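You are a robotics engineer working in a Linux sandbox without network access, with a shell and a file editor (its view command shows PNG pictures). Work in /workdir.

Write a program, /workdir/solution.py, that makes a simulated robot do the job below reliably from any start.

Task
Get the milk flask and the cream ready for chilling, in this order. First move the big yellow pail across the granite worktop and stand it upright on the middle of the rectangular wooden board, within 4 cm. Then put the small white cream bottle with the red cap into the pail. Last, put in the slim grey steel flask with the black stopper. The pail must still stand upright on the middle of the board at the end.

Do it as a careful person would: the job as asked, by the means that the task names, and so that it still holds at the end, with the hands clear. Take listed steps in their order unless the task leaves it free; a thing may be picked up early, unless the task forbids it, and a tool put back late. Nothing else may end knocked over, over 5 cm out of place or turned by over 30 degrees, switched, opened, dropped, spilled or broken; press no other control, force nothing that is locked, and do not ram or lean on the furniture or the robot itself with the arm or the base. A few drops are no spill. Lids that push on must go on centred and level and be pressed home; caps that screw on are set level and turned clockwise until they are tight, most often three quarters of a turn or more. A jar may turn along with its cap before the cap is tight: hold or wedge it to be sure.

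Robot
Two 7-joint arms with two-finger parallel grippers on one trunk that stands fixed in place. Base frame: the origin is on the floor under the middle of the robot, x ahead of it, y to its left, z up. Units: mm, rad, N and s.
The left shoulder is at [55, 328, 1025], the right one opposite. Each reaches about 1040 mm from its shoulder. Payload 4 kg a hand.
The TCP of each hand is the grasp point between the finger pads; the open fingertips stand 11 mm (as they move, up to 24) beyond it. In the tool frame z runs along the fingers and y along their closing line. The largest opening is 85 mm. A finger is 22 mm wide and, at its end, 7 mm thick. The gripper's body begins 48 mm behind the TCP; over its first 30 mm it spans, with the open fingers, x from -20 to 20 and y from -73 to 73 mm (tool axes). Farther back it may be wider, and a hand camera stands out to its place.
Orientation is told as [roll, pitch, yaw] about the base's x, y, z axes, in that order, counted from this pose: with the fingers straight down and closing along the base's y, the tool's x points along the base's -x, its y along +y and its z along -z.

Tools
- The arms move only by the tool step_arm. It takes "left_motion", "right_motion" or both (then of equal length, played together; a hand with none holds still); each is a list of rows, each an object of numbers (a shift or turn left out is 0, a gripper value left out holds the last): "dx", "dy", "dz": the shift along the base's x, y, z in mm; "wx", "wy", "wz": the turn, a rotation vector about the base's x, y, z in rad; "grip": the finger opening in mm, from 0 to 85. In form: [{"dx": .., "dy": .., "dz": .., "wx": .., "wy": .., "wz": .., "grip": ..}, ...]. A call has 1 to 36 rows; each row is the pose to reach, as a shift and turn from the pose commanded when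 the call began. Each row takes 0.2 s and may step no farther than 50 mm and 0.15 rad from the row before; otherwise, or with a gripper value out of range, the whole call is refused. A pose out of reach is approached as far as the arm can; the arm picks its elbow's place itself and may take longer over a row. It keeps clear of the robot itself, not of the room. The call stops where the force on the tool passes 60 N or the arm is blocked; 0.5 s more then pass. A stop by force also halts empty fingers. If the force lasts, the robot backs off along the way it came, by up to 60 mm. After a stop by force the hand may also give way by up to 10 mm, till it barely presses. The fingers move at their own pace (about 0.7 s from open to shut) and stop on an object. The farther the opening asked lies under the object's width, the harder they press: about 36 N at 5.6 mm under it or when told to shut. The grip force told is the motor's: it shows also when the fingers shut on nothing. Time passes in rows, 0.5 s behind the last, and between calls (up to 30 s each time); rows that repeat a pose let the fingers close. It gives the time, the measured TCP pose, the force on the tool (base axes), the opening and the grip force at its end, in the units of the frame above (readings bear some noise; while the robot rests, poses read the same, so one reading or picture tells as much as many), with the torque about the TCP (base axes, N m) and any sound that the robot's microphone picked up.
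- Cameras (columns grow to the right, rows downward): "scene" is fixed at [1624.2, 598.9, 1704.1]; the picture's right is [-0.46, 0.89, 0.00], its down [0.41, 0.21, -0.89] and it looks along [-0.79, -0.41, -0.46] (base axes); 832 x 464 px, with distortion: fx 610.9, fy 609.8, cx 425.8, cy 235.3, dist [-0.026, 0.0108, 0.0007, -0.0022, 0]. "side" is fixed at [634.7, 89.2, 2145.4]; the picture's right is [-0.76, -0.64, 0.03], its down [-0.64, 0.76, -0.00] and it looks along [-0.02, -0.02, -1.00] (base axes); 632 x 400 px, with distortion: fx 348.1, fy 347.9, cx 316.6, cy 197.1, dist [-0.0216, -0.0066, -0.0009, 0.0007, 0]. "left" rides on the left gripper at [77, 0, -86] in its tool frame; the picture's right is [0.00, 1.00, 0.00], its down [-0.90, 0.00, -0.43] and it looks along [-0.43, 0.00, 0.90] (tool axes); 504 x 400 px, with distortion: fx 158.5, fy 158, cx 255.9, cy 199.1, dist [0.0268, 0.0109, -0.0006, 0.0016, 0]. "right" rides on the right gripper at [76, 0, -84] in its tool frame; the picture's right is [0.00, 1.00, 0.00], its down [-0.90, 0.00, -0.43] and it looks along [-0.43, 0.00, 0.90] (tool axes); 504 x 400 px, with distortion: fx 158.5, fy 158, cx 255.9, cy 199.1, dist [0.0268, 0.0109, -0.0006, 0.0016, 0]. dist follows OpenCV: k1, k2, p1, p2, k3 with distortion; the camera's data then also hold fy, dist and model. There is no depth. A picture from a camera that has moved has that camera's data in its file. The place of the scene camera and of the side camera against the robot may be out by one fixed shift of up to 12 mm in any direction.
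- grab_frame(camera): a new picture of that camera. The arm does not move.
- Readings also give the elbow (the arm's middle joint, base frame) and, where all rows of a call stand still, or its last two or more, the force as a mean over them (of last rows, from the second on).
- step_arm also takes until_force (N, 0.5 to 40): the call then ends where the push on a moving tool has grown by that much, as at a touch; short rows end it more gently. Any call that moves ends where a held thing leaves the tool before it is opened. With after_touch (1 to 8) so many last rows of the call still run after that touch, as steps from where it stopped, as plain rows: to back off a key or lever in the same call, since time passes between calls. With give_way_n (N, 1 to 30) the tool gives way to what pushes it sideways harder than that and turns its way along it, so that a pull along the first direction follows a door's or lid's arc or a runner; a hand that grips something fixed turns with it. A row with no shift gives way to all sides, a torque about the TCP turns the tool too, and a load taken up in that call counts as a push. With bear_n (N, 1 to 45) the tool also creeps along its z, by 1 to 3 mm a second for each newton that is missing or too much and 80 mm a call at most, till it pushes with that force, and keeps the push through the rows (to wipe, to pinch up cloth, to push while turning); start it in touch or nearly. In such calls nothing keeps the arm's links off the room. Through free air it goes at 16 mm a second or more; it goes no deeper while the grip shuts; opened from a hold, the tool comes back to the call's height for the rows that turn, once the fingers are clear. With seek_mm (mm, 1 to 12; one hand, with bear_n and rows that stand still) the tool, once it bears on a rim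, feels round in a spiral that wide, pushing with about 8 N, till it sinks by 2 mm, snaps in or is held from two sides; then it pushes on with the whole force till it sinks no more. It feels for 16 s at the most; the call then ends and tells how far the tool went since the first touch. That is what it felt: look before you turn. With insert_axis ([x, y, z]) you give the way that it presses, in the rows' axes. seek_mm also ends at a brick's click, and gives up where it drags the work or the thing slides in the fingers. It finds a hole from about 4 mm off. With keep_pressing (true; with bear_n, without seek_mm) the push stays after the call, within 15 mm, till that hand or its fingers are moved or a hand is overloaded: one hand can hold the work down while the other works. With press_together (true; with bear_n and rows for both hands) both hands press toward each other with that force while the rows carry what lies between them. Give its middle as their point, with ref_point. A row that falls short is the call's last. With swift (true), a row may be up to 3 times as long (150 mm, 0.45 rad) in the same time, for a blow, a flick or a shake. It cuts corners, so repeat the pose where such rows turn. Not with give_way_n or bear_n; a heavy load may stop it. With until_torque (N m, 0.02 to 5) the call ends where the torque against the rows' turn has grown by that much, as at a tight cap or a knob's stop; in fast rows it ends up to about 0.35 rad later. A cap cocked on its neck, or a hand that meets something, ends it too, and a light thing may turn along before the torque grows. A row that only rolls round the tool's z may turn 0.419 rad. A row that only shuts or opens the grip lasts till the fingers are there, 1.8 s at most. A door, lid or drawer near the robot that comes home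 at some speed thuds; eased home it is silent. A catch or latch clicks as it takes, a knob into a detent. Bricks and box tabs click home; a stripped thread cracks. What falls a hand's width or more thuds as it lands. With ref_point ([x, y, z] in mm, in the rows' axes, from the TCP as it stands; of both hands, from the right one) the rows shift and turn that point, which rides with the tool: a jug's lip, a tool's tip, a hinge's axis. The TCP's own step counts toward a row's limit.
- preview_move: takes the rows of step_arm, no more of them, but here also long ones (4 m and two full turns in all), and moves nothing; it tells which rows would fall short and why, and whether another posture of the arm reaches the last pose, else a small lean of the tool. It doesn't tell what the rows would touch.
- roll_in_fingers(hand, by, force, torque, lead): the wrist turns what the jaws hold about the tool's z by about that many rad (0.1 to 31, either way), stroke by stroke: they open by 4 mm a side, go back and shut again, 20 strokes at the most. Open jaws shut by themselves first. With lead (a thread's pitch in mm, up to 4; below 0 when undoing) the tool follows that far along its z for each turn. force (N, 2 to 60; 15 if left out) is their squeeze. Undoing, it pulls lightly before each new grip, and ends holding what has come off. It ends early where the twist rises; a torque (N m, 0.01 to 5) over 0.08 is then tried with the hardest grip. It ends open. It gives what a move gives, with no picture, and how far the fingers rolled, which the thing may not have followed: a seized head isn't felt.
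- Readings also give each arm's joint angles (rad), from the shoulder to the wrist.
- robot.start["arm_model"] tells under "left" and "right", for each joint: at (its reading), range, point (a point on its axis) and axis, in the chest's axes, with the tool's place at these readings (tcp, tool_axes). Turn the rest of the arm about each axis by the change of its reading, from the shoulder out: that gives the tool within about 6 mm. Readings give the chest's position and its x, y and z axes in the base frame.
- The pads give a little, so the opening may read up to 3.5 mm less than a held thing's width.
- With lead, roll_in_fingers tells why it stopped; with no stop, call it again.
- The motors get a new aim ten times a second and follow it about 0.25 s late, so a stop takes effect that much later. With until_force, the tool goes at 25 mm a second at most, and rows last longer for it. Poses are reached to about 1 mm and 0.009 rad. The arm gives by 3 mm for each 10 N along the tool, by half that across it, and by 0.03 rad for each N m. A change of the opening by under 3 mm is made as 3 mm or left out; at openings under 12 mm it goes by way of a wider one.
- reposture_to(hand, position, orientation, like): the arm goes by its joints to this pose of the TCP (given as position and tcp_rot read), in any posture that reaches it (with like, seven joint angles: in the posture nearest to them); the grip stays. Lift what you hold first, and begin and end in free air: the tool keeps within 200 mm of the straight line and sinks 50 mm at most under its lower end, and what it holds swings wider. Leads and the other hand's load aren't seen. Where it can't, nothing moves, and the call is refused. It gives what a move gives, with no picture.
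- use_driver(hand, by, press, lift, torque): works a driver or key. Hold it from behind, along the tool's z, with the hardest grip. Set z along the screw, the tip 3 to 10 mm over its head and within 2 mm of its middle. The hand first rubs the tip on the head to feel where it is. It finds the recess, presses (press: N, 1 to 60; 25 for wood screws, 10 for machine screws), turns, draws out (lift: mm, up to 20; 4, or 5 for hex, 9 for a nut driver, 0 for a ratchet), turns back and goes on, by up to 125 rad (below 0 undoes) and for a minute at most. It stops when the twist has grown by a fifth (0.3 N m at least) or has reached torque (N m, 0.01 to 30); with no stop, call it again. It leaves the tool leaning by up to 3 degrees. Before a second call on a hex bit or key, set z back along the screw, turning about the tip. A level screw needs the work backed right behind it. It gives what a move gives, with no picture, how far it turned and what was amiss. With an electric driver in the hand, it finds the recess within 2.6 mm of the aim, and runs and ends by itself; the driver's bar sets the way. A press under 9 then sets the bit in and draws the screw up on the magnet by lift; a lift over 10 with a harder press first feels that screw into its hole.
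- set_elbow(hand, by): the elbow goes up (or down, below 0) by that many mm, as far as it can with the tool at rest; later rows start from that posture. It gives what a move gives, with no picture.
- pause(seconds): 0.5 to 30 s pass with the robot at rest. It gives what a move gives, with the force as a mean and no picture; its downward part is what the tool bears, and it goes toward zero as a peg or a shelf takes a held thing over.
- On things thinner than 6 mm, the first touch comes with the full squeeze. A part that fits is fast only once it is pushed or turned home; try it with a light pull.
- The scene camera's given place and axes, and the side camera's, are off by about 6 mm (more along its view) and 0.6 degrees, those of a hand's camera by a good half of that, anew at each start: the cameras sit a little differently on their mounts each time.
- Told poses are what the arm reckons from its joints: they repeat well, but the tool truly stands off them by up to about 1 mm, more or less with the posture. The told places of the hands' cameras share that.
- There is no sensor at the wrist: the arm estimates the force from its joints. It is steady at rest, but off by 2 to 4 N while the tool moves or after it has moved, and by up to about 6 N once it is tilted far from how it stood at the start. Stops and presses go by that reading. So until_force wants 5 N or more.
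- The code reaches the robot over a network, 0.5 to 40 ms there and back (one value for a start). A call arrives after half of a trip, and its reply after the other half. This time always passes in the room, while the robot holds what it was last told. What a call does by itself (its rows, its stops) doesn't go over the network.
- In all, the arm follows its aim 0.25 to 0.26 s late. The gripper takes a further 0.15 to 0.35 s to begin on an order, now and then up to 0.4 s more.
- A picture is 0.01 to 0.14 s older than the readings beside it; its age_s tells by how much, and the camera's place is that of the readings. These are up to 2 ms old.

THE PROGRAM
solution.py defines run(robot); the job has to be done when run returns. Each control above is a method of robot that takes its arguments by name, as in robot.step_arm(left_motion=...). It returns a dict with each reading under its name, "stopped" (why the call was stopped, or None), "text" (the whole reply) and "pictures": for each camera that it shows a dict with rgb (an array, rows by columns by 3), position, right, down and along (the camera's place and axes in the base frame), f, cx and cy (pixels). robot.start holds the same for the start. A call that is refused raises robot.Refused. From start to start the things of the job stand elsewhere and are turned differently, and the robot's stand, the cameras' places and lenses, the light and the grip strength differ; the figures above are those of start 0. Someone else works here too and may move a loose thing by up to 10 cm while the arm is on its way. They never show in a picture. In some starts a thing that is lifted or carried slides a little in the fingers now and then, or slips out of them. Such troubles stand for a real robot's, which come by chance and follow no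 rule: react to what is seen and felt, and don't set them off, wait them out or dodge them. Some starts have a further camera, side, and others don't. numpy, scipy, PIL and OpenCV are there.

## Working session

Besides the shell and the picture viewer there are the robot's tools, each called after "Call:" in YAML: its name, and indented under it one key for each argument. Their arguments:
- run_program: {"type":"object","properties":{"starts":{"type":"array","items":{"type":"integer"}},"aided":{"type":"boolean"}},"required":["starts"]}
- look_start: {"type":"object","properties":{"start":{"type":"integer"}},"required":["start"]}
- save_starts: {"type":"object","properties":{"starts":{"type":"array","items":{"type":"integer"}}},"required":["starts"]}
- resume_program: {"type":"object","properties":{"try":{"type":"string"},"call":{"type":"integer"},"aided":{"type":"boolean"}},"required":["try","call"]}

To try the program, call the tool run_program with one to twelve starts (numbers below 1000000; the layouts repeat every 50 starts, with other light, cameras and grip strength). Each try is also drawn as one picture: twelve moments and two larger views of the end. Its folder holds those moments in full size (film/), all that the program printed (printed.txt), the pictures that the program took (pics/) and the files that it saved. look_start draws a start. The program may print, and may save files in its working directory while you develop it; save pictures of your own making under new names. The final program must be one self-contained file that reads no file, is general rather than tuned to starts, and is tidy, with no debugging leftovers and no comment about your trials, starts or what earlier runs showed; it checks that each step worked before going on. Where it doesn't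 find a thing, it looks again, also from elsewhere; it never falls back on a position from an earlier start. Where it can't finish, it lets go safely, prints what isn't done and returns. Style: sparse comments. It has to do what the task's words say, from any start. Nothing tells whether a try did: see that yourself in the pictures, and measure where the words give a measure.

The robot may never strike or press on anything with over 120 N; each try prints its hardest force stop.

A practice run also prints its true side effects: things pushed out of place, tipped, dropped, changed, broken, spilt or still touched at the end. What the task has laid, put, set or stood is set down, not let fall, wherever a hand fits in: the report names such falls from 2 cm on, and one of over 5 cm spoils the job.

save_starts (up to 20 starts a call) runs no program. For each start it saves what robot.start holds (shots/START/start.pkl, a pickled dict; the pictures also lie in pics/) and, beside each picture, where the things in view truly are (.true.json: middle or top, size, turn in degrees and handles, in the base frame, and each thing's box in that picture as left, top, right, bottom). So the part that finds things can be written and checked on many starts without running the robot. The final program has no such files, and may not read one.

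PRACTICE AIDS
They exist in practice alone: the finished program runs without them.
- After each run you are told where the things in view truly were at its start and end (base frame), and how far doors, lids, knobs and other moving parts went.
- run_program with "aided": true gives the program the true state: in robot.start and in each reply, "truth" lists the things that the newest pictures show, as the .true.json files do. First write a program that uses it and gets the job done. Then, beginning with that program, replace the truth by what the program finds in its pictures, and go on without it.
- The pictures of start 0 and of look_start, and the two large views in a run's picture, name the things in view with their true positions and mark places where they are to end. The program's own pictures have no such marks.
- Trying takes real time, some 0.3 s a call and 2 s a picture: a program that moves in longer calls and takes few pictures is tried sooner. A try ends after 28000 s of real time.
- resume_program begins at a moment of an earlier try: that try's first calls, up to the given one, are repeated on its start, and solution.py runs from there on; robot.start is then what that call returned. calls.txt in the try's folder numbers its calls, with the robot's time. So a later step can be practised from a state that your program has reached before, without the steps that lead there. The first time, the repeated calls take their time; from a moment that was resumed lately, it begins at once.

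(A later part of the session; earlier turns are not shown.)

```bash
cd /workdir && cat build.sh && cat src/a_head.py src/c_plan.py
```

```text
#!/bin/bash
cd /workdir/src; python3 - "$@" <<'P'
import sys
open('../solution.py','w').write('\n\n'.join(open(f+'.py').read() for f in sys.argv[1:]))
P
"""Stand the yellow pail on the wooden board, then put the cream bottle and the steel flask into it.

Lengths are in mm. A pose is [x, y, z, heading, pitch, roll] of the TCP: pitch counts down from
level, and at roll 0 the fingers close sideways with the hand camera on top.
"""
import itertools
import math
from dataclasses import dataclass, replace

import cv2
import numpy as np
from scipy import ndimage
from scipy.optimize import least_squares
from scipy.spatial.transform import Rotation, Slerp

WORKTOP = 900.0
BOARD_SIZE = (300.0, 200.0)
BOARD_TOP = WORKTOP + 16.0
PAIL_HEIGHT, PAIL_FLOOR = 265.0, 4.0
PAIL_FOOT, PAIL_RIM = 101.0, 133.0
PAIL_TAPER = 0.11

WRIST, UPPER_ARM, FOREARM = 309.5, 421.0, 314.0
REACH = 729.0
UP = np.array([0.0, 0.0, 1.0])
TOOL_DOWN = np.diag([-1.0, 1.0, -1.0])


@dataclass(frozen=True)
class Bottle:
    name: str
    radius: float
    shoulder: float
    cap_radius: float
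    cap_foot: float
    height: float
    grip_height: float
    grip_lead: float  # how far beyond the TCP the cap is held
    opening: float


CREAM = Bottle("cream bottle", 31.0, 128.0, 17.0, 155.0, 171.0, 164.0, 10.0, 64.0)
FLASK = Bottle("steel flask", 37.0, 200.0, 34.0, 216.0, 238.0, 226.0, 2.0, 85.0)


class Trouble(Exception):
    """A step did not work; it may be tried again after a fresh look."""


def direction(angle):
    angle = np.asarray(angle, float)
    return np.stack([np.cos(angle), np.sin(angle), np.zeros_like(angle)], -1)


def bearing(vector):
    return np.arctan2(vector[..., 1], vector[..., 0])


def span(a, b):
    """Distance seen from above."""
    return np.linalg.norm(np.asarray(a)[..., :2] - np.asarray(b)[..., :2], axis=-1)


def wrap(angle):
    return (angle + math.pi) % (2 * math.pi) - math.pi


def at_height(point, z):
    return np.array([point[0], point[1], z], float)


def axes_of(poses):
    heading, pitch, roll = (np.asarray(poses)[..., i, None] for i in (3, 4, 5))
    ahead = direction(heading[..., 0])
    z = ahead * np.cos(pitch) - UP * np.sin(pitch)
    x = ahead * np.sin(pitch) + UP * np.cos(pitch)
    y = np.cross(z, x)
    return np.stack([x * np.cos(roll) + y * np.sin(roll), y * np.cos(roll) - x * np.sin(roll), z], -1)


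def pose_of(position, axes):
    pose = np.array([*position, bearing(axes[:, 2]), -math.asin(np.clip(axes[2, 2], -1, 1)), 0.0])
    pose[5] = math.atan2(axes[:, 0] @ axes_of(pose)[:, 1], axes[:, 0] @ axes_of(pose)[:, 0])
    return pose


def shifted(pose, shift):
    return np.asarray(pose) + np.concatenate([shift, np.zeros(3)])


def polyline(corners, step=12.0):
    """Points along straight legs; angles (all but the first three numbers) count 200 mm a radian."""
    corners = np.array(corners, float)
    corners[:, 3:] = np.unwrap(corners[:, 3:], axis=0)
    points = [corners[:1]]
    for a, b in zip(corners, corners[1:]):
        length = np.linalg.norm((b - a)[:3]) + 200 * np.linalg.norm((b - a)[3:])
        points.append(np.linspace(a, b, math.ceil(length / step) + 1)[1:])
    return np.concatenate(points)
# ---------------------------------------------------------------- clearance and reach

def hand_spheres(opening):
    """Rows of x, y, z (tool axes) and radius that cover the hand."""
    half, tip = opening / 2, 24 - 13 * (opening / 85) ** 2
    balls = [(0, 0, z, 39) for z in range(-130, -260, -18)] + [(0, 0, -285, 48), (0, 0, -315, 54), (78, 0, -100, 20)]
    for side in (-1, 1):
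        knuckle = 52 + opening / 20
        balls += [(-46, 8 * side, z, 13) for z in (-92, -110)]
        balls += [(0, 18 * side, z, 21) for z in (-68, -92)]
        balls += [(57, 28 * side, -152, 19), (0, knuckle * side, -76, 16), (0, (half + 16) * side, tip - 50, 16),
                  (0, (half + 16 + knuckle) / 2 * side, tip / 2 - 63, 16)]
        balls += [(x, (half + 4) * side, tip - back, 6) for x in (-6, 6) for back in (5, 18, 31)]
    return np.array(balls, float)


def gap_to_pail(points, pail):
    """Distance from the pail's wall, inside or outside."""
    r, z = span(points, pail) - PAIL_FOOT, points[..., 2] - pail[2]
    lean, rise = PAIL_RIM - 3 - PAIL_FOOT, PAIL_HEIGHT - 4
    along = np.clip((r * lean + z * rise) / (lean ** 2 + rise ** 2), 0, 1)
    return np.minimum(np.hypot(r - along * lean, z - along * rise) - 2, np.hypot(r - lean - 3, z - rise) - 5)


def gap_to_bottle(points, bottle, foot):
    r, z = span(points, foot), points[..., 2] - foot[2]
    gaps = [np.hypot(np.maximum(r - radius, 0), np.maximum(z - top, 0)) + np.minimum(np.maximum(r - radius, z - top), 0)
            for radius, top in ((bottle.radius, bottle.shoulder + 10), (bottle.cap_radius, bottle.height))]
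    return np.minimum(*gaps)


@dataclass
class Scene:
    """The feet of the pail and of the bottles that have to be kept clear of."""
    pail: np.ndarray
    bottles: dict

    def without(self, bottle):
        return Scene(self.pail, {b: foot for b, foot in self.bottles.items() if b != bottle})

    def gap(self, points):
        gaps = [gap_to_bottle(points, bottle, foot) for bottle, foot in self.bottles.items()]
        return np.min(gaps + [gap_to_pail(points, self.pail)], axis=0)

    def hand_gap(self, poses, opening):
        balls = hand_spheres(opening)
        centres = poses[..., None, :3] + balls[:, :3] @ np.swapaxes(axes_of(poses), -1, -2)
        return (np.minimum(self.gap(centres), centres[..., 2] - BOARD_TOP) - balls[:, 3]).min(-1)

    def load_gap(self, poses, feet, bottle):
        """Clearance of a hand and the bottle that hangs in it, its foot at the given places."""
        axis = poses[..., :3] + bottle.grip_lead * axes_of(poses)[..., 2] - feet
        axis = axis / np.linalg.norm(axis, axis=-1, keepdims=True)
        across = direction(poses[..., 3] + math.pi / 2)
        turns = np.linspace(0, 2 * math.pi, 16, endpoint=False)[:, None]
        edge = feet[..., None, :] + bottle.radius * (
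            np.cos(turns) * across[..., None, :] + np.sin(turns) * np.cross(axis, across)[..., None, :])
        core = feet[..., None, :] + np.linspace(bottle.radius, bottle.shoulder, 7)[:, None] * axis[..., None, :]
        return np.min([self.hand_gap(poses, 2 * bottle.cap_radius), self.gap(edge).min(-1),
                       self.gap(core).min(-1) - bottle.radius], axis=0)


def spare_reach(shoulder, poses):
    wrist = poses[..., :3] - WRIST * axes_of(poses)[..., 2]
    return REACH - np.linalg.norm(wrist - shoulder, axis=-1)


def wrist_bend(shoulder, poses):
    """How far the tool points below the forearm when the elbow is up; the wrist flips near zero."""
    wrist = poses[..., :3] - WRIST * axes_of(poses)[..., 2] - shoulder
    reach = np.linalg.norm(wrist, axis=-1)
    fold = np.arccos(np.clip((FOREARM ** 2 + reach ** 2 - UPPER_ARM ** 2) / (2 * FOREARM * reach), -1, 1))
    return np.arcsin(wrist[..., 2] / reach) - fold + poses[..., 4]


def holding(shoulder, bottle, feet, skew, pitch):
    """Poses for a bottle gripped at this pitch, swung out only as far as the reach demands.

    Returns the poses and the bottle's tilt; skew is the heading against the line from the shoulder.
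    """
    away = feet - shoulder
    heading = bearing(away) + skew
    ahead = direction(heading)
    back = (WRIST + bottle.grip_lead) * np.cos(pitch)
    rise = (WRIST + bottle.grip_lead) * np.sin(pitch) + bottle.grip_height
    lever, out = np.hypot(back, rise), (away * ahead).sum(-1)
    cosine = ((away ** 2).sum(-1) + lever ** 2 - REACH ** 2) / (2 * lever * np.hypot(out, away[..., 2]))
    tilt = np.arctan2(rise, back) + np.arctan2(away[..., 2], out) - np.arccos(np.clip(cosine, -1, 1))
    tilt = np.maximum(tilt, 0)
    cap = feet + bottle.grip_height * (UP * np.cos(tilt)[..., None] - ahead * np.sin(tilt)[..., None])
    poses = np.concatenate([cap, np.stack(np.broadcast_arrays(heading, pitch - tilt, 0.0), -1)], -1)
    poses[..., :3] -= bottle.grip_lead * axes_of(poses)[..., 2]
    return poses, tilt


def within_reach(shoulder, poses):
    """The poses with the hand levelled as far as it takes to reach them."""
    poses = np.array(poses, float)
    for _ in range(100):
        poses[..., 4] -= 0.01 * (spare_reach(shoulder, poses) < -0.5)
    return poses


def backed_off(poses, distance):
    """The poses drawn back from a grip, a little steeper than along the fingers."""
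    slope = poses[..., 4, None] + 0.2
    way = UP * np.sin(slope) - direction(poses[..., 3]) * np.cos(slope)
    return poses + distance * np.concatenate([way, np.zeros_like(way)], -1)


# ---------------------------------------------------------------- planning

PITCHES = np.radians(np.arange(15.0, 60.0, 2.0))
SPOTS = np.concatenate([radius * direction(np.radians(np.arange(0, 360, 12))) for radius in (30, 42, 49, 55)])
SAFE_GAP = 8.0


def grip_options(shoulder, bottle, foot, scene):
    """For each pitch the best skew at which to grip or stand a bottle here, and the room that it leaves."""
    skews = np.radians(np.arange(-48, 49, 6))
    poses, _ = holding(shoulder, bottle, foot, skews[None], PITCHES[:, None])
    _, tilt = holding(shoulder, bottle, foot + 6 * direction(bearing(foot - shoulder)), skews[None], PITCHES[:, None])
    scene = scene.without(bottle)
    gap = np.min([scene.hand_gap(backed_off(poses, back), bottle.opening) for back in (0, 25, 50, 80, 120, 160)], 0)
    score = np.where(tilt > 0, -99, np.minimum(gap, 25))
    comfort = 8 * np.abs(skews) + 25 * np.clip(0.25 - wrist_bend(shoulder, poses), 0, 0.4)
    best = (score - comfort).argmax(1)
    rows = np.arange(len(PITCHES))
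    return skews[best], np.minimum(score, np.maximum(score - comfort, SAFE_GAP))[rows, best]


def stow_options(shoulder, bottle, scene, drop):
    """For each pitch and spot in the pail the best skew at which to let a bottle go, and the room that it leaves."""
    skews = np.radians([-12, -6, 0, 6, 12])
    scene = scene.without(bottle)
    feet = (scene.pail + SPOTS + UP * (PAIL_FLOOR + drop))[None, :, None]
    gaps = [scene.gap(feet + UP * 20) - bottle.radius]
    for height in (0, 30, 70):
        poses, tilt = holding(shoulder, bottle, feet + UP * height, skews, PITCHES[:, None, None])
        gaps.append(scene.hand_gap(poses, 2 * bottle.cap_radius + 14) - 1000 * tilt * (height == 0))
    gap = np.min(np.broadcast_arrays(*gaps), 0) - 4 * np.abs(skews)
    return skews[gap.argmax(-1)], gap.max(-1)


@dataclass
class Carry:
    """One move of a bottle: which arm grips it how, and where it is let go."""
    arm: "Arm"
    pitch: float
    grip_skew: float
    goal: np.ndarray
    goal_skew: float
    room: float
    drop: float = 0.0


def stow_table(arms, bottle, scene, foot=None):
    """The best Carry into each spot of the pail, with its merit; with a foot given, only from there."""
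    table = [(-math.inf, None)] * len(SPOTS)
    for arm in arms:
        if span(arm.shoulder, scene.pail) > REACH + WRIST - 60:
            continue
        grip_skews, grip_room = np.zeros(len(PITCHES)), np.full(len(PITCHES), 99.0)
        if foot is not None:
            grip_skews, grip_room = grip_options(arm.shoulder, bottle, foot, scene)
        for drop in (0, 8, 16, 24, 32, 40):
            skews, room = stow_options(arm.shoulder, bottle, scene, drop)
            room = np.minimum(room, np.where(grip_room < SAFE_GAP, -99, grip_room + 6)[:, None])
            merit = np.minimum(room, 18) - 3 * np.maximum(SAFE_GAP - room, 0) - 0.8 * drop
            merit -= 6 * np.abs(PITCHES - 0.7)[:, None]
            for i, k in enumerate(merit.argmax(0)):
                if merit[k, i] > table[i][0]:
                    goal = scene.pail + SPOTS[i] + UP * (PAIL_FLOOR + drop)
                    table[i] = merit[k, i], Carry(arm, PITCHES[k], grip_skews[k], goal, skews[k, i], room[k, i], drop)
            if room.max() > 18:
                break
    return table


def best_stow(table, bottle, follower=None):
    """The best entry of a stow table that leaves a spot for the bottle that follows, given with its own table."""
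    merit = np.array([entry[0] for entry in table])
    if follower:
        other, others = follower
        apart = span(SPOTS[:, None], SPOTS[None]) - bottle.radius - other.radius - 2
        left_over = np.minimum(apart - 3 * np.maximum(SAFE_GAP - apart, 0), [entry[0] for entry in others]).max(1)
        merit = np.minimum(merit, left_over) + 0.1 * (merit + left_over)
    return merit.max(), table[merit.argmax()][1]


def carry_route(carry, bottle, start, scene):
    """Poses that take a bottle from just over its place to just over its goal, and the room that they leave."""
    shoulder, goal, scene = carry.arm.shoulder, carry.goal, scene.without(bottle)
    inward = -direction(bearing(goal - shoulder))
    end = goal + UP * 15
    if span(goal, scene.pail) < PAIL_FOOT:
        high = scene.pail[2] + PAIL_HEIGHT + 30
        toward = direction(bearing(scene.pail - start)) * max(span(start, scene.pail) - 230, 0)
        home = direction(bearing(shoulder - start))
        routes = [[start, at_height(start + part * toward + pull * home, high), at_height(goal + short * inward, high),
                   at_height(goal + short * inward / 2, high - 110), end]
                  for part, pull, short in itertools.product((1, 0.5, 0), (0, 60, 120), (0, 25, 50, 75))]
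    else:
        across = np.cross(UP, direction(bearing(goal - start)))
        middle = at_height((start + goal) / 2, start[2])
        routes = [[start, middle + swerve * across, at_height(goal, start[2]), end]
                  for swerve in (0, 50, -50, 100, -100, 160, -160)]
        high = WORKTOP + FLASK.height + 30
        routes.append([start, at_height(start, high), at_height(goal, high), end])
    best = None
    for corners in routes:
        feet = polyline(corners, 10)
        done = np.concatenate([[0], np.cumsum(span(feet[1:], feet[:-1]))])
        skews = np.interp(done, [0, max(done[-1] - 120, 1)], [carry.grip_skew, carry.goal_skew])
        poses, tilt = holding(shoulder, bottle, feet, skews, carry.pitch)
        gaps = scene.load_gap(poses, feet, bottle)
        room = gaps.min()
        merit = min(room, 20) + 0.3 * np.minimum(gaps, 30).mean() - 30 * tilt.max() - 0.1 * len(feet)
        if best is None or merit > best[0]:
            best = merit, poses, room
    return best[1:]


def relay_carry(arms, bottle, foot, spots, now, later, stow):
    """A Carry to the handiest free spot from which the stowing arm can take the bottle at its pitch."""
    taker, wanted = stow.arm, np.abs(PITCHES - stow.pitch).argmin()
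    limit = math.sqrt(REACH ** 2 - (WORKTOP + bottle.grip_height + WRIST * math.sin(stow.pitch) - taker.shoulder[2]) ** 2)
    spots = spots[span(spots, taker.shoulder) < limit + WRIST * math.cos(stow.pitch) - 30]
    for scene in (now, later):
        spots = spots[scene.without(bottle).gap(spots + UP * bottle.height) > bottle.radius + 55]
        spots = spots[span(spots, scene.pail) > PAIL_RIM + bottle.radius + 55]
    grips = {arm: grip_options(arm.shoulder, bottle, foot, now) for arm in arms}
    for spot in spots[np.argsort(span(spots, foot))][:60]:
        if grip_options(taker.shoulder, bottle, spot, later)[1][wanted] < SAFE_GAP + 6:
            continue
        options = []
        for arm, (grip_skews, grip_room) in grips.items():
            skews, room = grip_options(arm.shoulder, bottle, spot, now)
            room = np.minimum(room, grip_room)
            k = (room - 6 * np.abs(PITCHES - 0.7)).argmax()
            options.append(Carry(arm, PITCHES[k], grip_skews[k], spot, skews[k], room[k]))
        carry = max(options, key=lambda option: option.room)
        if carry.room >= SAFE_GAP and carry_route(carry, bottle, foot + UP * LIFT, now)[1] >= SAFE_GAP:
            return carry
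    return None


LIFT = 50.0
PAIL_LIFT = 48.0
RIM_GRIPS = ((50, 17, 0.19), (45, 12, 0.22), (40, 8, 0.28), (35, 4, 0.31))  # pitch, depth, sag of the hanging pail


def rim_pose(foot, azimuth, sense, grip, hanging=False):
    """The pose that pinches the rim. A hanging pail sags in the pads, so then the hand leans to keep it level."""
    pitch, depth, sag = math.radians(grip[0]), grip[1], grip[2]
    out = direction(azimuth)
    along = sense * np.cross(UP, out)
    lean = PAIL_TAPER + sag * hanging
    wall = out * math.sin(lean) + UP * math.cos(lean)
    x, z = along * math.sin(pitch) + wall * math.cos(pitch), along * math.cos(pitch) - wall * math.sin(pitch)
    position = foot + out * (PAIL_RIM - depth * PAIL_TAPER) + UP * (PAIL_HEIGHT - depth)
    return pose_of(position, np.column_stack([x, np.cross(z, x), z]))


@dataclass
class Haul:
    """One move of the pail: where on the rim it is gripped, and where that point of the rim ends."""
    arm: "Arm"
    grip: tuple
    sense: int
    azimuth: float
    goal_azimuth: float


def plan_haul(arms, foot, handle, goal, bottles):
    """Grip the rim between the bail's lugs and the spout, as steeply as the reach allows."""
    def comfort(arm, place, azimuth, sense, grip):
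        poses = np.array([rim_pose(place, azimuth, sense, grip),
                          rim_pose(at_height(place, WORKTOP + PAIL_LIFT), azimuth, sense, grip, True)])
        poses = np.concatenate([poses, [shifted(poses[0], UP * 25)]])
        skew = np.abs(wrap(poses[0, 3] - bearing(place - arm.shoulder)))
        spare = spare_reach(arm.shoulder, poses).min()
        room = Scene(np.array([1e4, 0, 0]), bottles).hand_gap(poses, 50).min()
        if spare < 6 or room < 15 or skew > 1.4:
            return -math.inf
        return -skew - max(30 - spare, 0) / 30 - 3 * max(0.25 - wrist_bend(arm.shoulder, poses).min(), 0)

    options = []
    for arm, grip, sense in itertools.product(arms, RIM_GRIPS, (1, -1)):
        starts = [(comfort(arm, foot, a, sense, grip) - 2 * abs(abs(a - handle) - 2.2), a)
                  for side in (1, -1) for a in handle + side * np.radians([112, 120, 130, 140, 150])]
        merit, azimuth = max(starts)
        if merit > -math.inf:
            ends = [(comfort(arm, goal, azimuth + turn, sense, grip) - 0.5 * abs(turn), azimuth + turn)
                    for turn in np.radians(np.arange(-100, 101, 10))]
            goal_merit, goal_azimuth = max(ends)
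            options.append((merit + goal_merit + 0.05 * grip[0], Haul(arm, grip, sense, azimuth, goal_azimuth)))
    merit, haul = max(options, key=lambda option: option[0], default=(-math.inf, None))
    if merit == -math.inf:
        raise Trouble("no grip on the pail's rim is within reach")
    return haul
```

```bash
cd /workdir && cat src/b_stub.py src/d_arm.py src/e_job.py; cat data.py mont.py
```

```text
import pickle
np.set_printoptions(suppress=True, precision=1, linewidth=200)
def log(*a): print(*a)
class Eyes:
    def __init__(s, robot, arms, readings):
        s.robot, s.arms, s.r, s.T, s.n = robot, arms, readings, {}, 0
        s.take(robot.start); s.T0=dict(s.T)
    def take(s, rep):
        for t in rep['truth']: s.T[t['name']] = t
    def grab(s, cams, tag):
        pics = {}
        for c in cams:
            rep = s.robot.grab_frame(camera=c); s.take(rep); pics[c] = rep['pictures'][c]
        s.n += 1
        pickle.dump(dict(tag=tag, pictures=pics, readings={k: v for k, v in s.r.items() if k not in ('pictures', 'truth', 'text')}, truth=dict(s.T)), open(f'd{s.n:03d}.pkl', 'wb'))
    def fixed_views(s): return None
    def look_around(s):
        s.grab(['scene', 'side', 'left', 'right'], 'survey')
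        log('SURVEY', *[(n[:6], s.T[n]['centre'], s.T[n]['tilt']) for n in ('bucket', 'wooden board', 'cream bottle', 'steel flask')])
    def foot(s, n): return at_height(s.T[n]['centre'], max(s.T[n]['foot_top_z'][0], 900))
    def find_pail(s, views, near): return s.foot('bucket'), math.radians(s.T['bucket']['yaw'] - 90)
    def find_board(s, views, near, pail): return at_height(s.T['wooden board']['centre'], BOARD_TOP)
    def find_bottle(s, b, views, pail): return s.foot(b.name)
    def track_pail(s, arm, near): s.grab([arm.name], 'track pail'); return s.foot('bucket')
    def track_bottle(s, arm, b, near): s.grab([arm.name], 'track ' + b.name); return s.foot(b.name)
    def note(s, arm, tag):
        s.grab([arm.name], tag)
        n = 'cream bottle' if 'cream' in tag else 'steel flask' if 'flask' in tag else 'bucket'
        t = s.T[n]; top = s.T[{'cream bottle': 'lid', 'steel flask': 'steel flask stopper', 'bucket': 'bucket'}[n]]
        log('   ', tag, 't', s.r['t'], t['centre'], 'tilt', t['tilt'], t['foot_top_z'][0], 'in tool', (np.array(top['centre']) - arm.reading('position')) @ arm.axes, 'op', arm.opening, 'F', arm.reading('contact_force'), 'q', arm.reading('joint angles'))
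    def free_spots(s, views):
        k = s.T0['oven temperature knob'] if 'oven temperature knob' in s.T0 else s.T['oven temperature knob']
        v = np.array(k['axis']); u = np.array([-v[1], v[0], 0]); o = at_height(k['pivot'], WORKTOP)
        a, b = np.meshgrid(np.arange(385, 470, 20), np.arange(-5, 330, 20))
        return o + a.reshape(-1, 1) * u + b.reshape(-1, 1) * v
# ---------------------------------------------------------------- the arms

class Arm:
    def __init__(self, robot, name, readings):
        self.robot, self.name, self.readings = robot, name, readings
        self.model = robot.start["arm_model"][name]
        self.shoulder = at_height(self.model["point"][0], self.model["point"][1][2]) + robot.start["chest position"]
        self.post = None

    def reading(self, key):
        return np.array(self.readings[f"{self.name}_{key}"], float)

    @property
    def axes(self):
        return Rotation.from_euler("xyz", self.reading("tcp_rot")).as_matrix() @ TOOL_DOWN

    @property
    def pose(self):
        return pose_of(self.reading("position"), self.axes)

    @property
    def opening(self):
        return float(self.reading("opening"))

    def send(self, rows, **options):
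        reply = self.robot.step_arm(**{f"{self.name}_motion": rows}, **options)
        self.readings.update(reply)
        return reply["stopped"]

    def grip(self, opening):
        self.send([{"grip": float(opening)}] * 2)

    def follow(self, poses, speed=35.0, **options):
        """Runs along dense poses at this many mm a row, easing in and out; returns why it stopped, if it did."""
        places = np.vstack([self.reading("position"), poses[:, :3]])
        turns = Rotation.from_matrix(np.concatenate([[self.axes], axes_of(poses)]))
        steps = np.maximum(np.linalg.norm(np.diff(places, axis=0), axis=1),
                           300 * (turns[1:] * turns[:-1].inv()).magnitude())
        marks = np.concatenate([[0], np.cumsum(steps + 1e-6)])
        count = math.ceil(marks[-1] / speed) + 2
        pace = np.minimum(np.minimum(np.arange(1, count + 1), np.arange(count, 0, -1)) / 3, 1)
        times = np.minimum(np.cumsum(pace) / pace.sum() * marks[-1], marks[-1])
        targets = np.column_stack([np.interp(times, marks, column) for column in places.T])
        attitudes = Slerp(marks, turns)(times)
        for chunk in np.array_split(np.arange(count), math.ceil(count / 36)):
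            shifts = targets[chunk] - self.reading("position")
            swings = (attitudes[chunk] * Rotation.from_matrix(self.axes).inv()).as_rotvec()
            if np.linalg.norm(shifts[0]) > 48 or np.linalg.norm(swings[0]) > 0.14:
                return "it fell behind its path"
            rows = [dict(zip(("dx", "dy", "dz", "wx", "wy", "wz"), map(float, row))) for row in np.hstack([shifts, swings])]
            stopped = self.send(rows, **options)
            if stopped:
                return stopped
        return None

    def off(self, pose):
        turn = Rotation.from_matrix(self.axes @ axes_of(pose).T).magnitude()
        return max(np.linalg.norm(self.reading("position") - pose[:3]), 150 * turn)

    def travel(self, poses, speed=35.0, tolerance=12.0):
        stopped = self.follow(poses, speed)
        if stopped or self.off(poses[-1]) > tolerance:
            raise Trouble(f"the {self.name} hand did not get there ({stopped or 'out of reach'})")

    def go(self, *corners, speed=35.0, tolerance=12.0):
        self.travel(within_reach(self.shoulder, polyline([self.pose, *corners])), speed, tolerance)

    def unfold(self, heading):
        """Rises from the start, spins the camera to the front the way that the last joint allows, and looks out."""
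        self.post = np.array([*at_height(self.shoulder + 420 * direction(heading), WORKTOP + 430), heading, 0.75, 0.0])
        start = np.array([*self.reading("position"), bearing(self.axes[:, 0]), math.pi / 2, 0.0])
        raised = np.array([*at_height(start, WORKTOP + PAIL_HEIGHT + 70), *start[3:]])
        self.travel(polyline([start, raised]))
        joint, way = self.reading("joint angles")[6], np.sign(self.model["axis"][6][2])
        spin = min((wrap(heading - start[3]) + k * 2 * math.pi for k in (-1, 0, 1)), key=lambda s: abs(joint + way * s))
        spun = [raised + [0, 0, 0, spin * part, 0, 0] for part in (0, 0.25, 0.5, 0.75, 1)]
        self.travel(polyline([*spun, self.post]), 40)

    def fly(self, pose, scene):
        """Goes to a pose with the hand empty, over the top of things where the straight way is not clear."""
        here = self.pose
        high = scene.pail[2] + PAIL_HEIGHT + 70
        above = [np.array([*at_height(p, max(p[2], high)), *p[3:]]) for p in (here, pose)]
        path = within_reach(self.shoulder, polyline([here, pose]))
        if span(here, pose) > 120 or scene.hand_gap(path, self.opening).min() < 15:
            path = within_reach(self.shoulder, polyline([here, *above, pose]))
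        self.travel(path, 40)
# ---------------------------------------------------------------- the job

class Job:
    def __init__(self, robot):
        self.robot = robot
        self.readings = dict(robot.start)
        self.arms = [Arm(robot, name, self.readings) for name in ("left", "right")]
        self.eyes = Eyes(robot, self.arms, self.readings)
        self.board = self.pail = self.handle = None
        self.feet = {}

    @property
    def scene(self):
        return Scene(self.pail, dict(self.feet))

    def in_pail(self, bottle):
        return bottle in self.feet and span(self.feet[bottle], self.pail) < PAIL_FOOT

    def pail_placed(self):
        return span(self.pail, self.board) < 33

    def pail_goal(self):
        """The board's middle, or a little short of it where the arm could not reach into the pail there."""
        shoulder = min((arm.shoulder for arm in self.arms), key=lambda s: span(s, self.board))
        short = np.clip(span(shoulder, self.board) - 832, 0, 27)
        return at_height(self.board, BOARD_TOP) - short * direction(bearing(self.board - shoulder))

    def park(self, arm):
        if arm.off(arm.post) > 20:
            arm.fly(arm.post, self.scene)

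    def survey(self):
        views = self.eyes.look_around()
        self.pail, self.handle = self.eyes.find_pail(views, self.pail)
        self.board = self.eyes.find_board(views, self.board, self.pail)
        for bottle in (CREAM, FLASK):
            self.feet[bottle] = self.eyes.find_bottle(bottle, views, self.pail)
        return views

    def set_down(self, arm, pose, opening):
        stopped = arm.follow(polyline([arm.pose, shifted(pose, -3 * UP)], 3), 3, until_force=10)
        log('set down', stopped, arm.pose[:3] - pose[:3], arm.reading('contact_force'))
        arm.grip(opening)

    def move_pail(self):
        goal = self.pail_goal()
        haul = plan_haul(self.arms, self.pail, self.handle, goal, self.feet)
        arm, foot = haul.arm, self.pail
        log('haul', arm.name, haul.grip, haul.sense, np.degrees([haul.azimuth, haul.goal_azimuth, self.handle]), goal)
        arm.grip(50)
        for height in (110, 55, 0):
            pose = rim_pose(foot, haul.azimuth, haul.sense, haul.grip)
            pose = shifted(pose, height * (UP + PAIL_TAPER * direction(haul.azimuth)))
            arm.fly(pose, self.scene) if height > 100 else arm.go(pose, speed=14)
            self.pail = self.eyes.track_pail(arm, foot)
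            if span(self.pail, foot) > 12:
                raise Trouble("the pail has moved")
            foot = self.pail
        arm.grip(0)
        self.eyes.note(arm, 'pail shut')
        if not 3 < arm.opening < 16:
            raise Trouble("the fingers missed the pail's rim")
        hanging = [rim_pose(at_height(place, z), azimuth, haul.sense, haul.grip, True) for place, azimuth, z in (
            (foot, haul.azimuth, foot[2] + 14), (foot, haul.azimuth, WORKTOP + PAIL_LIFT))]
        arm.travel(polyline([arm.pose, *hanging]), 10)
        self.eyes.note(arm, 'pail lifted')
        way = np.linspace([*foot[:2], haul.azimuth], [*goal[:2], haul.goal_azimuth], 20)
        arm.travel(within_reach(arm.shoulder, [
            rim_pose(at_height(step, WORKTOP + PAIL_LIFT), step[2], haul.sense, haul.grip, True) for step in way]), 18)
        self.eyes.note(arm, 'pail over')
        down = rim_pose(goal, haul.goal_azimuth, haul.sense, haul.grip)
        arm.go(rim_pose(goal + 12 * UP, haul.goal_azimuth, haul.sense, haul.grip, True), shifted(down, 2 * UP), speed=8)
        self.eyes.note(arm, 'pail down')
        arm.grip(44)
        self.pail = goal
        arm.go(shifted(down, 25 * UP), backed_off(shifted(down, 25 * UP), 70), speed=15)
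        self.eyes.note(arm, 'pail left')
        self.park(arm)

    def pick(self, bottle, carry):
        arm, foot = carry.arm, self.feet[bottle]
        arm.grip(bottle.opening)
        for back in (150, 90, 45, 0):
            pose = backed_off(holding(arm.shoulder, bottle, foot, carry.grip_skew, carry.pitch)[0], back)
            arm.fly(pose, self.scene) if back > 100 else arm.go(pose, speed=15)
            self.feet[bottle] = self.eyes.track_bottle(arm, bottle, foot)
            if span(self.feet[bottle], foot) > 15:
                raise Trouble(f"the {bottle.name} has moved")
            foot = self.feet[bottle]
        arm.grip(0)
        self.eyes.note(arm, bottle.name + ' shut')
        if abs(arm.opening - 2 * bottle.cap_radius + 1) > 6:
            raise Trouble(f"the fingers missed the {bottle.name}")
        feet = polyline([foot, foot + UP * LIFT], 5)
        arm.travel(holding(arm.shoulder, bottle, feet, carry.grip_skew, carry.pitch)[0], 12)
        self.eyes.note(arm, bottle.name + ' lifted')

    def carry(self, bottle, carry):
        arm = carry.arm
        log('carry', bottle.name, arm.name, 'pitch %.0f skews %.0f %.0f' % tuple(np.degrees([carry.pitch, carry.grip_skew, carry.goal_skew])), carry.goal, 'room %.0f drop %d' % (carry.room, carry.drop))
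        self.pick(bottle, carry)
        poses, room = carry_route(carry, bottle, self.feet[bottle] + UP * LIFT, self.scene)
        log('route room %.0f tilt %.0f' % (room, np.degrees(carry.pitch - poses[:, 4].min())))
        top = len(poses) - 1 - np.argmax(poses[::-1, 2] > poses[:, 2].max() - 8)
        arm.travel(poses[:top + 1], 22)
        self.eyes.note(arm, bottle.name + ' over')
        arm.travel(poses[top:], 14)
        self.eyes.note(arm, bottle.name + ' low')
        pose = holding(arm.shoulder, bottle, carry.goal, carry.goal_skew, carry.pitch)[0]
        self.set_down(arm, pose, min(2 * bottle.cap_radius + 18, 85))
        self.feet[bottle] = carry.goal - UP * carry.drop
        self.eyes.note(arm, bottle.name + ' opened')
        arm.go(backed_off(arm.pose, 150), speed=18)
        self.eyes.note(arm, bottle.name + ' left')
        self.park(arm)

    def plan_bottle(self, bottle, scene):
        """The Carry straight into the pail if it is good enough, else None, and the best one from a better place."""
        follower = (FLASK, stow_table(self.arms, FLASK, scene.without(CREAM))) if bottle == CREAM else None
        ideal, stow = best_stow(stow_table(self.arms, bottle, scene), bottle, follower)
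        merit, direct = best_stow(stow_table(self.arms, bottle, scene, self.feet[bottle]), bottle, follower)
        log('plan', bottle.name, 'ideal %.1f direct %.1f' % (ideal, merit))
        return direct if merit >= min(ideal - 3, 11) else None, stow

    def relay(self, bottle, views, later, stow):
        carry = relay_carry(self.arms, bottle, self.feet[bottle], self.eyes.free_spots(views), self.scene, later, stow)
        if carry is None:
            raise Trouble(f"there is no way to bring the {bottle.name} within reach")
        self.carry(bottle, carry)

    def next_step(self):
        """Looks, and does the first thing that is still to do; true once all is done."""
        views = self.survey()
        if not self.pail_placed():
            later = Scene(self.pail_goal(), dict(self.feet))
            for bottle in (CREAM, FLASK):
                room = max(grip_options(arm.shoulder, bottle, self.feet[bottle], later)[1].max() for arm in self.arms)
                if room < 15 and span(self.feet[bottle], later.pail) < 280:
                    self.relay(bottle, views, later, self.plan_bottle(bottle, later)[1])
                    return False
            self.move_pail()
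            return False
        for bottle in (CREAM, FLASK):
            if not self.in_pail(bottle):
                direct, stow = self.plan_bottle(bottle, self.scene)
                self.carry(bottle, direct) if direct else self.relay(bottle, views, self.scene, stow)
                return False
        return True

    def recover(self):
        for arm in self.arms:
            if arm.off(arm.post) > 20:
                self.eyes.note(arm, 'trouble')
                arm.grip(min(arm.opening + 30, 85))
                arm.go(backed_off(arm.pose, 90), speed=15, tolerance=50)
                self.park(arm)

    def run(self):
        pail, _ = self.eyes.find_pail(self.eyes.fixed_views(), None)
        for arm, outward in zip(self.arms, (0.0, 0.0)):
            arm.unfold(np.clip(bearing(pail - arm.shoulder) - 0.9 * (arm.name == 'right'), -0.1, 0.7))
        for _ in range(10):
            try:
                if self.next_step():
                    print("Done.")
                    return
            except Trouble as trouble:
                print("Trouble:", trouble)
                self.recover()


def run(robot):
    Job(robot).run()
import json,pickle,glob,os,numpy as np
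np.set_printoptions(suppress=True,precision=2,linewidth=200)
def starts(): return sorted(int(x) for x in os.listdir('/workdir/shots'))
def load(s):
    st=pickle.load(open(f'/workdir/shots/{s}/start.pkl','rb'))
    T={}
    for f in glob.glob(f'/workdir/shots/{s}/pics/*.true.json'):
        for t in json.load(open(f))['things']: T[t['name']]=t
    return st,T
import cv2
def proj(p,X):
    d=np.asarray(X,float)-p['position']
    z=d@p['along']; x=d@p['right']/z; y=d@p['down']/z
    k1,k2,p1,p2,k3=p['dist']; r2=x*x+y*y; g=1+k1*r2+k2*r2*r2+k3*r2**3
    return np.stack([p['f']*(x*g+2*p1*x*y+p2*(r2+2*x*x))+p['cx'],p['fy']*(y*g+p1*(r2+2*y*y)+2*p2*x*y)+p['cy']],-1)
def rect(p,c,hw,z0,z1,k=2):
    d=np.array(c[:2])-p['position'][:2]; d/=np.linalg.norm(d); u=np.array([d[1],-d[0],0])
    a,z=np.meshgrid(np.arange(-hw,hw,1/k),np.arange(z1,z0,-1/k))
    X=np.array([c[0],c[1],0])+a[...,None]*u+z[...,None]*np.array([0,0,1.])
    uv=proj(p,X).astype(np.float32)
    im=cv2.remap(p['rgb'][...,::-1].copy(),uv[...,0],uv[...,1],cv2.INTER_CUBIC)
    for zz in range(900,z1,20):
        y=int((z1-zz)*k); cv2.line(im,(0,y),(8,y),(0,255,0)); cv2.putText(im,str(zz-900),(10,y+4),0,0.35,(0,255,0))
    for a in range(-hw//10*10,hw,10):
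        x=int((a+hw)*k); cv2.line(im,(x,0),(x,12 if a%50==0 else 6),(0,255,0)); cv2.line(im,(x,im.shape[0]-(12 if a%50==0 else 6)),(x,im.shape[0]),(0,255,0))
    return im
import sys,cv2,numpy as np
def mont(files,cols,out,scale=1.0,labels=None):
    ims=[cv2.imread(f) if isinstance(f,str) else f for f in files]
    ims=[cv2.resize(i,None,fx=scale,fy=scale,interpolation=cv2.INTER_AREA if scale<1 else cv2.INTER_CUBIC) for i in ims]
    h=max(i.shape[0] for i in ims);w=max(i.shape[1] for i in ims)
    rows=(len(ims)+cols-1)//cols
    M=np.zeros((rows*h,cols*w,3),np.uint8)
    for k,i in enumerate(ims):
        i=i.copy()
        if labels: cv2.putText(i,str(labels[k]),(5,20),0,0.6,(0,255,0),2)
        M[k//cols*h:k//cols*h+i.shape[0],k%cols*w:k%cols*w+i.shape[1]]=i
    cv2.imwrite(out,M)
```

```bash
cd /workdir && sed -i 's/np.arange(385, 470, 20), np.arange(-5, 330, 20)/np.arange(290, 471, 20), np.arange(0, 331, 20)/' src/b_stub.py && ./build.sh a_head c_plan b_stub d_arm e_job && python3 -c "import solution" && ls runs
```

```text
005_start0
006_start0
007_start0
008_start1
009_start3
```

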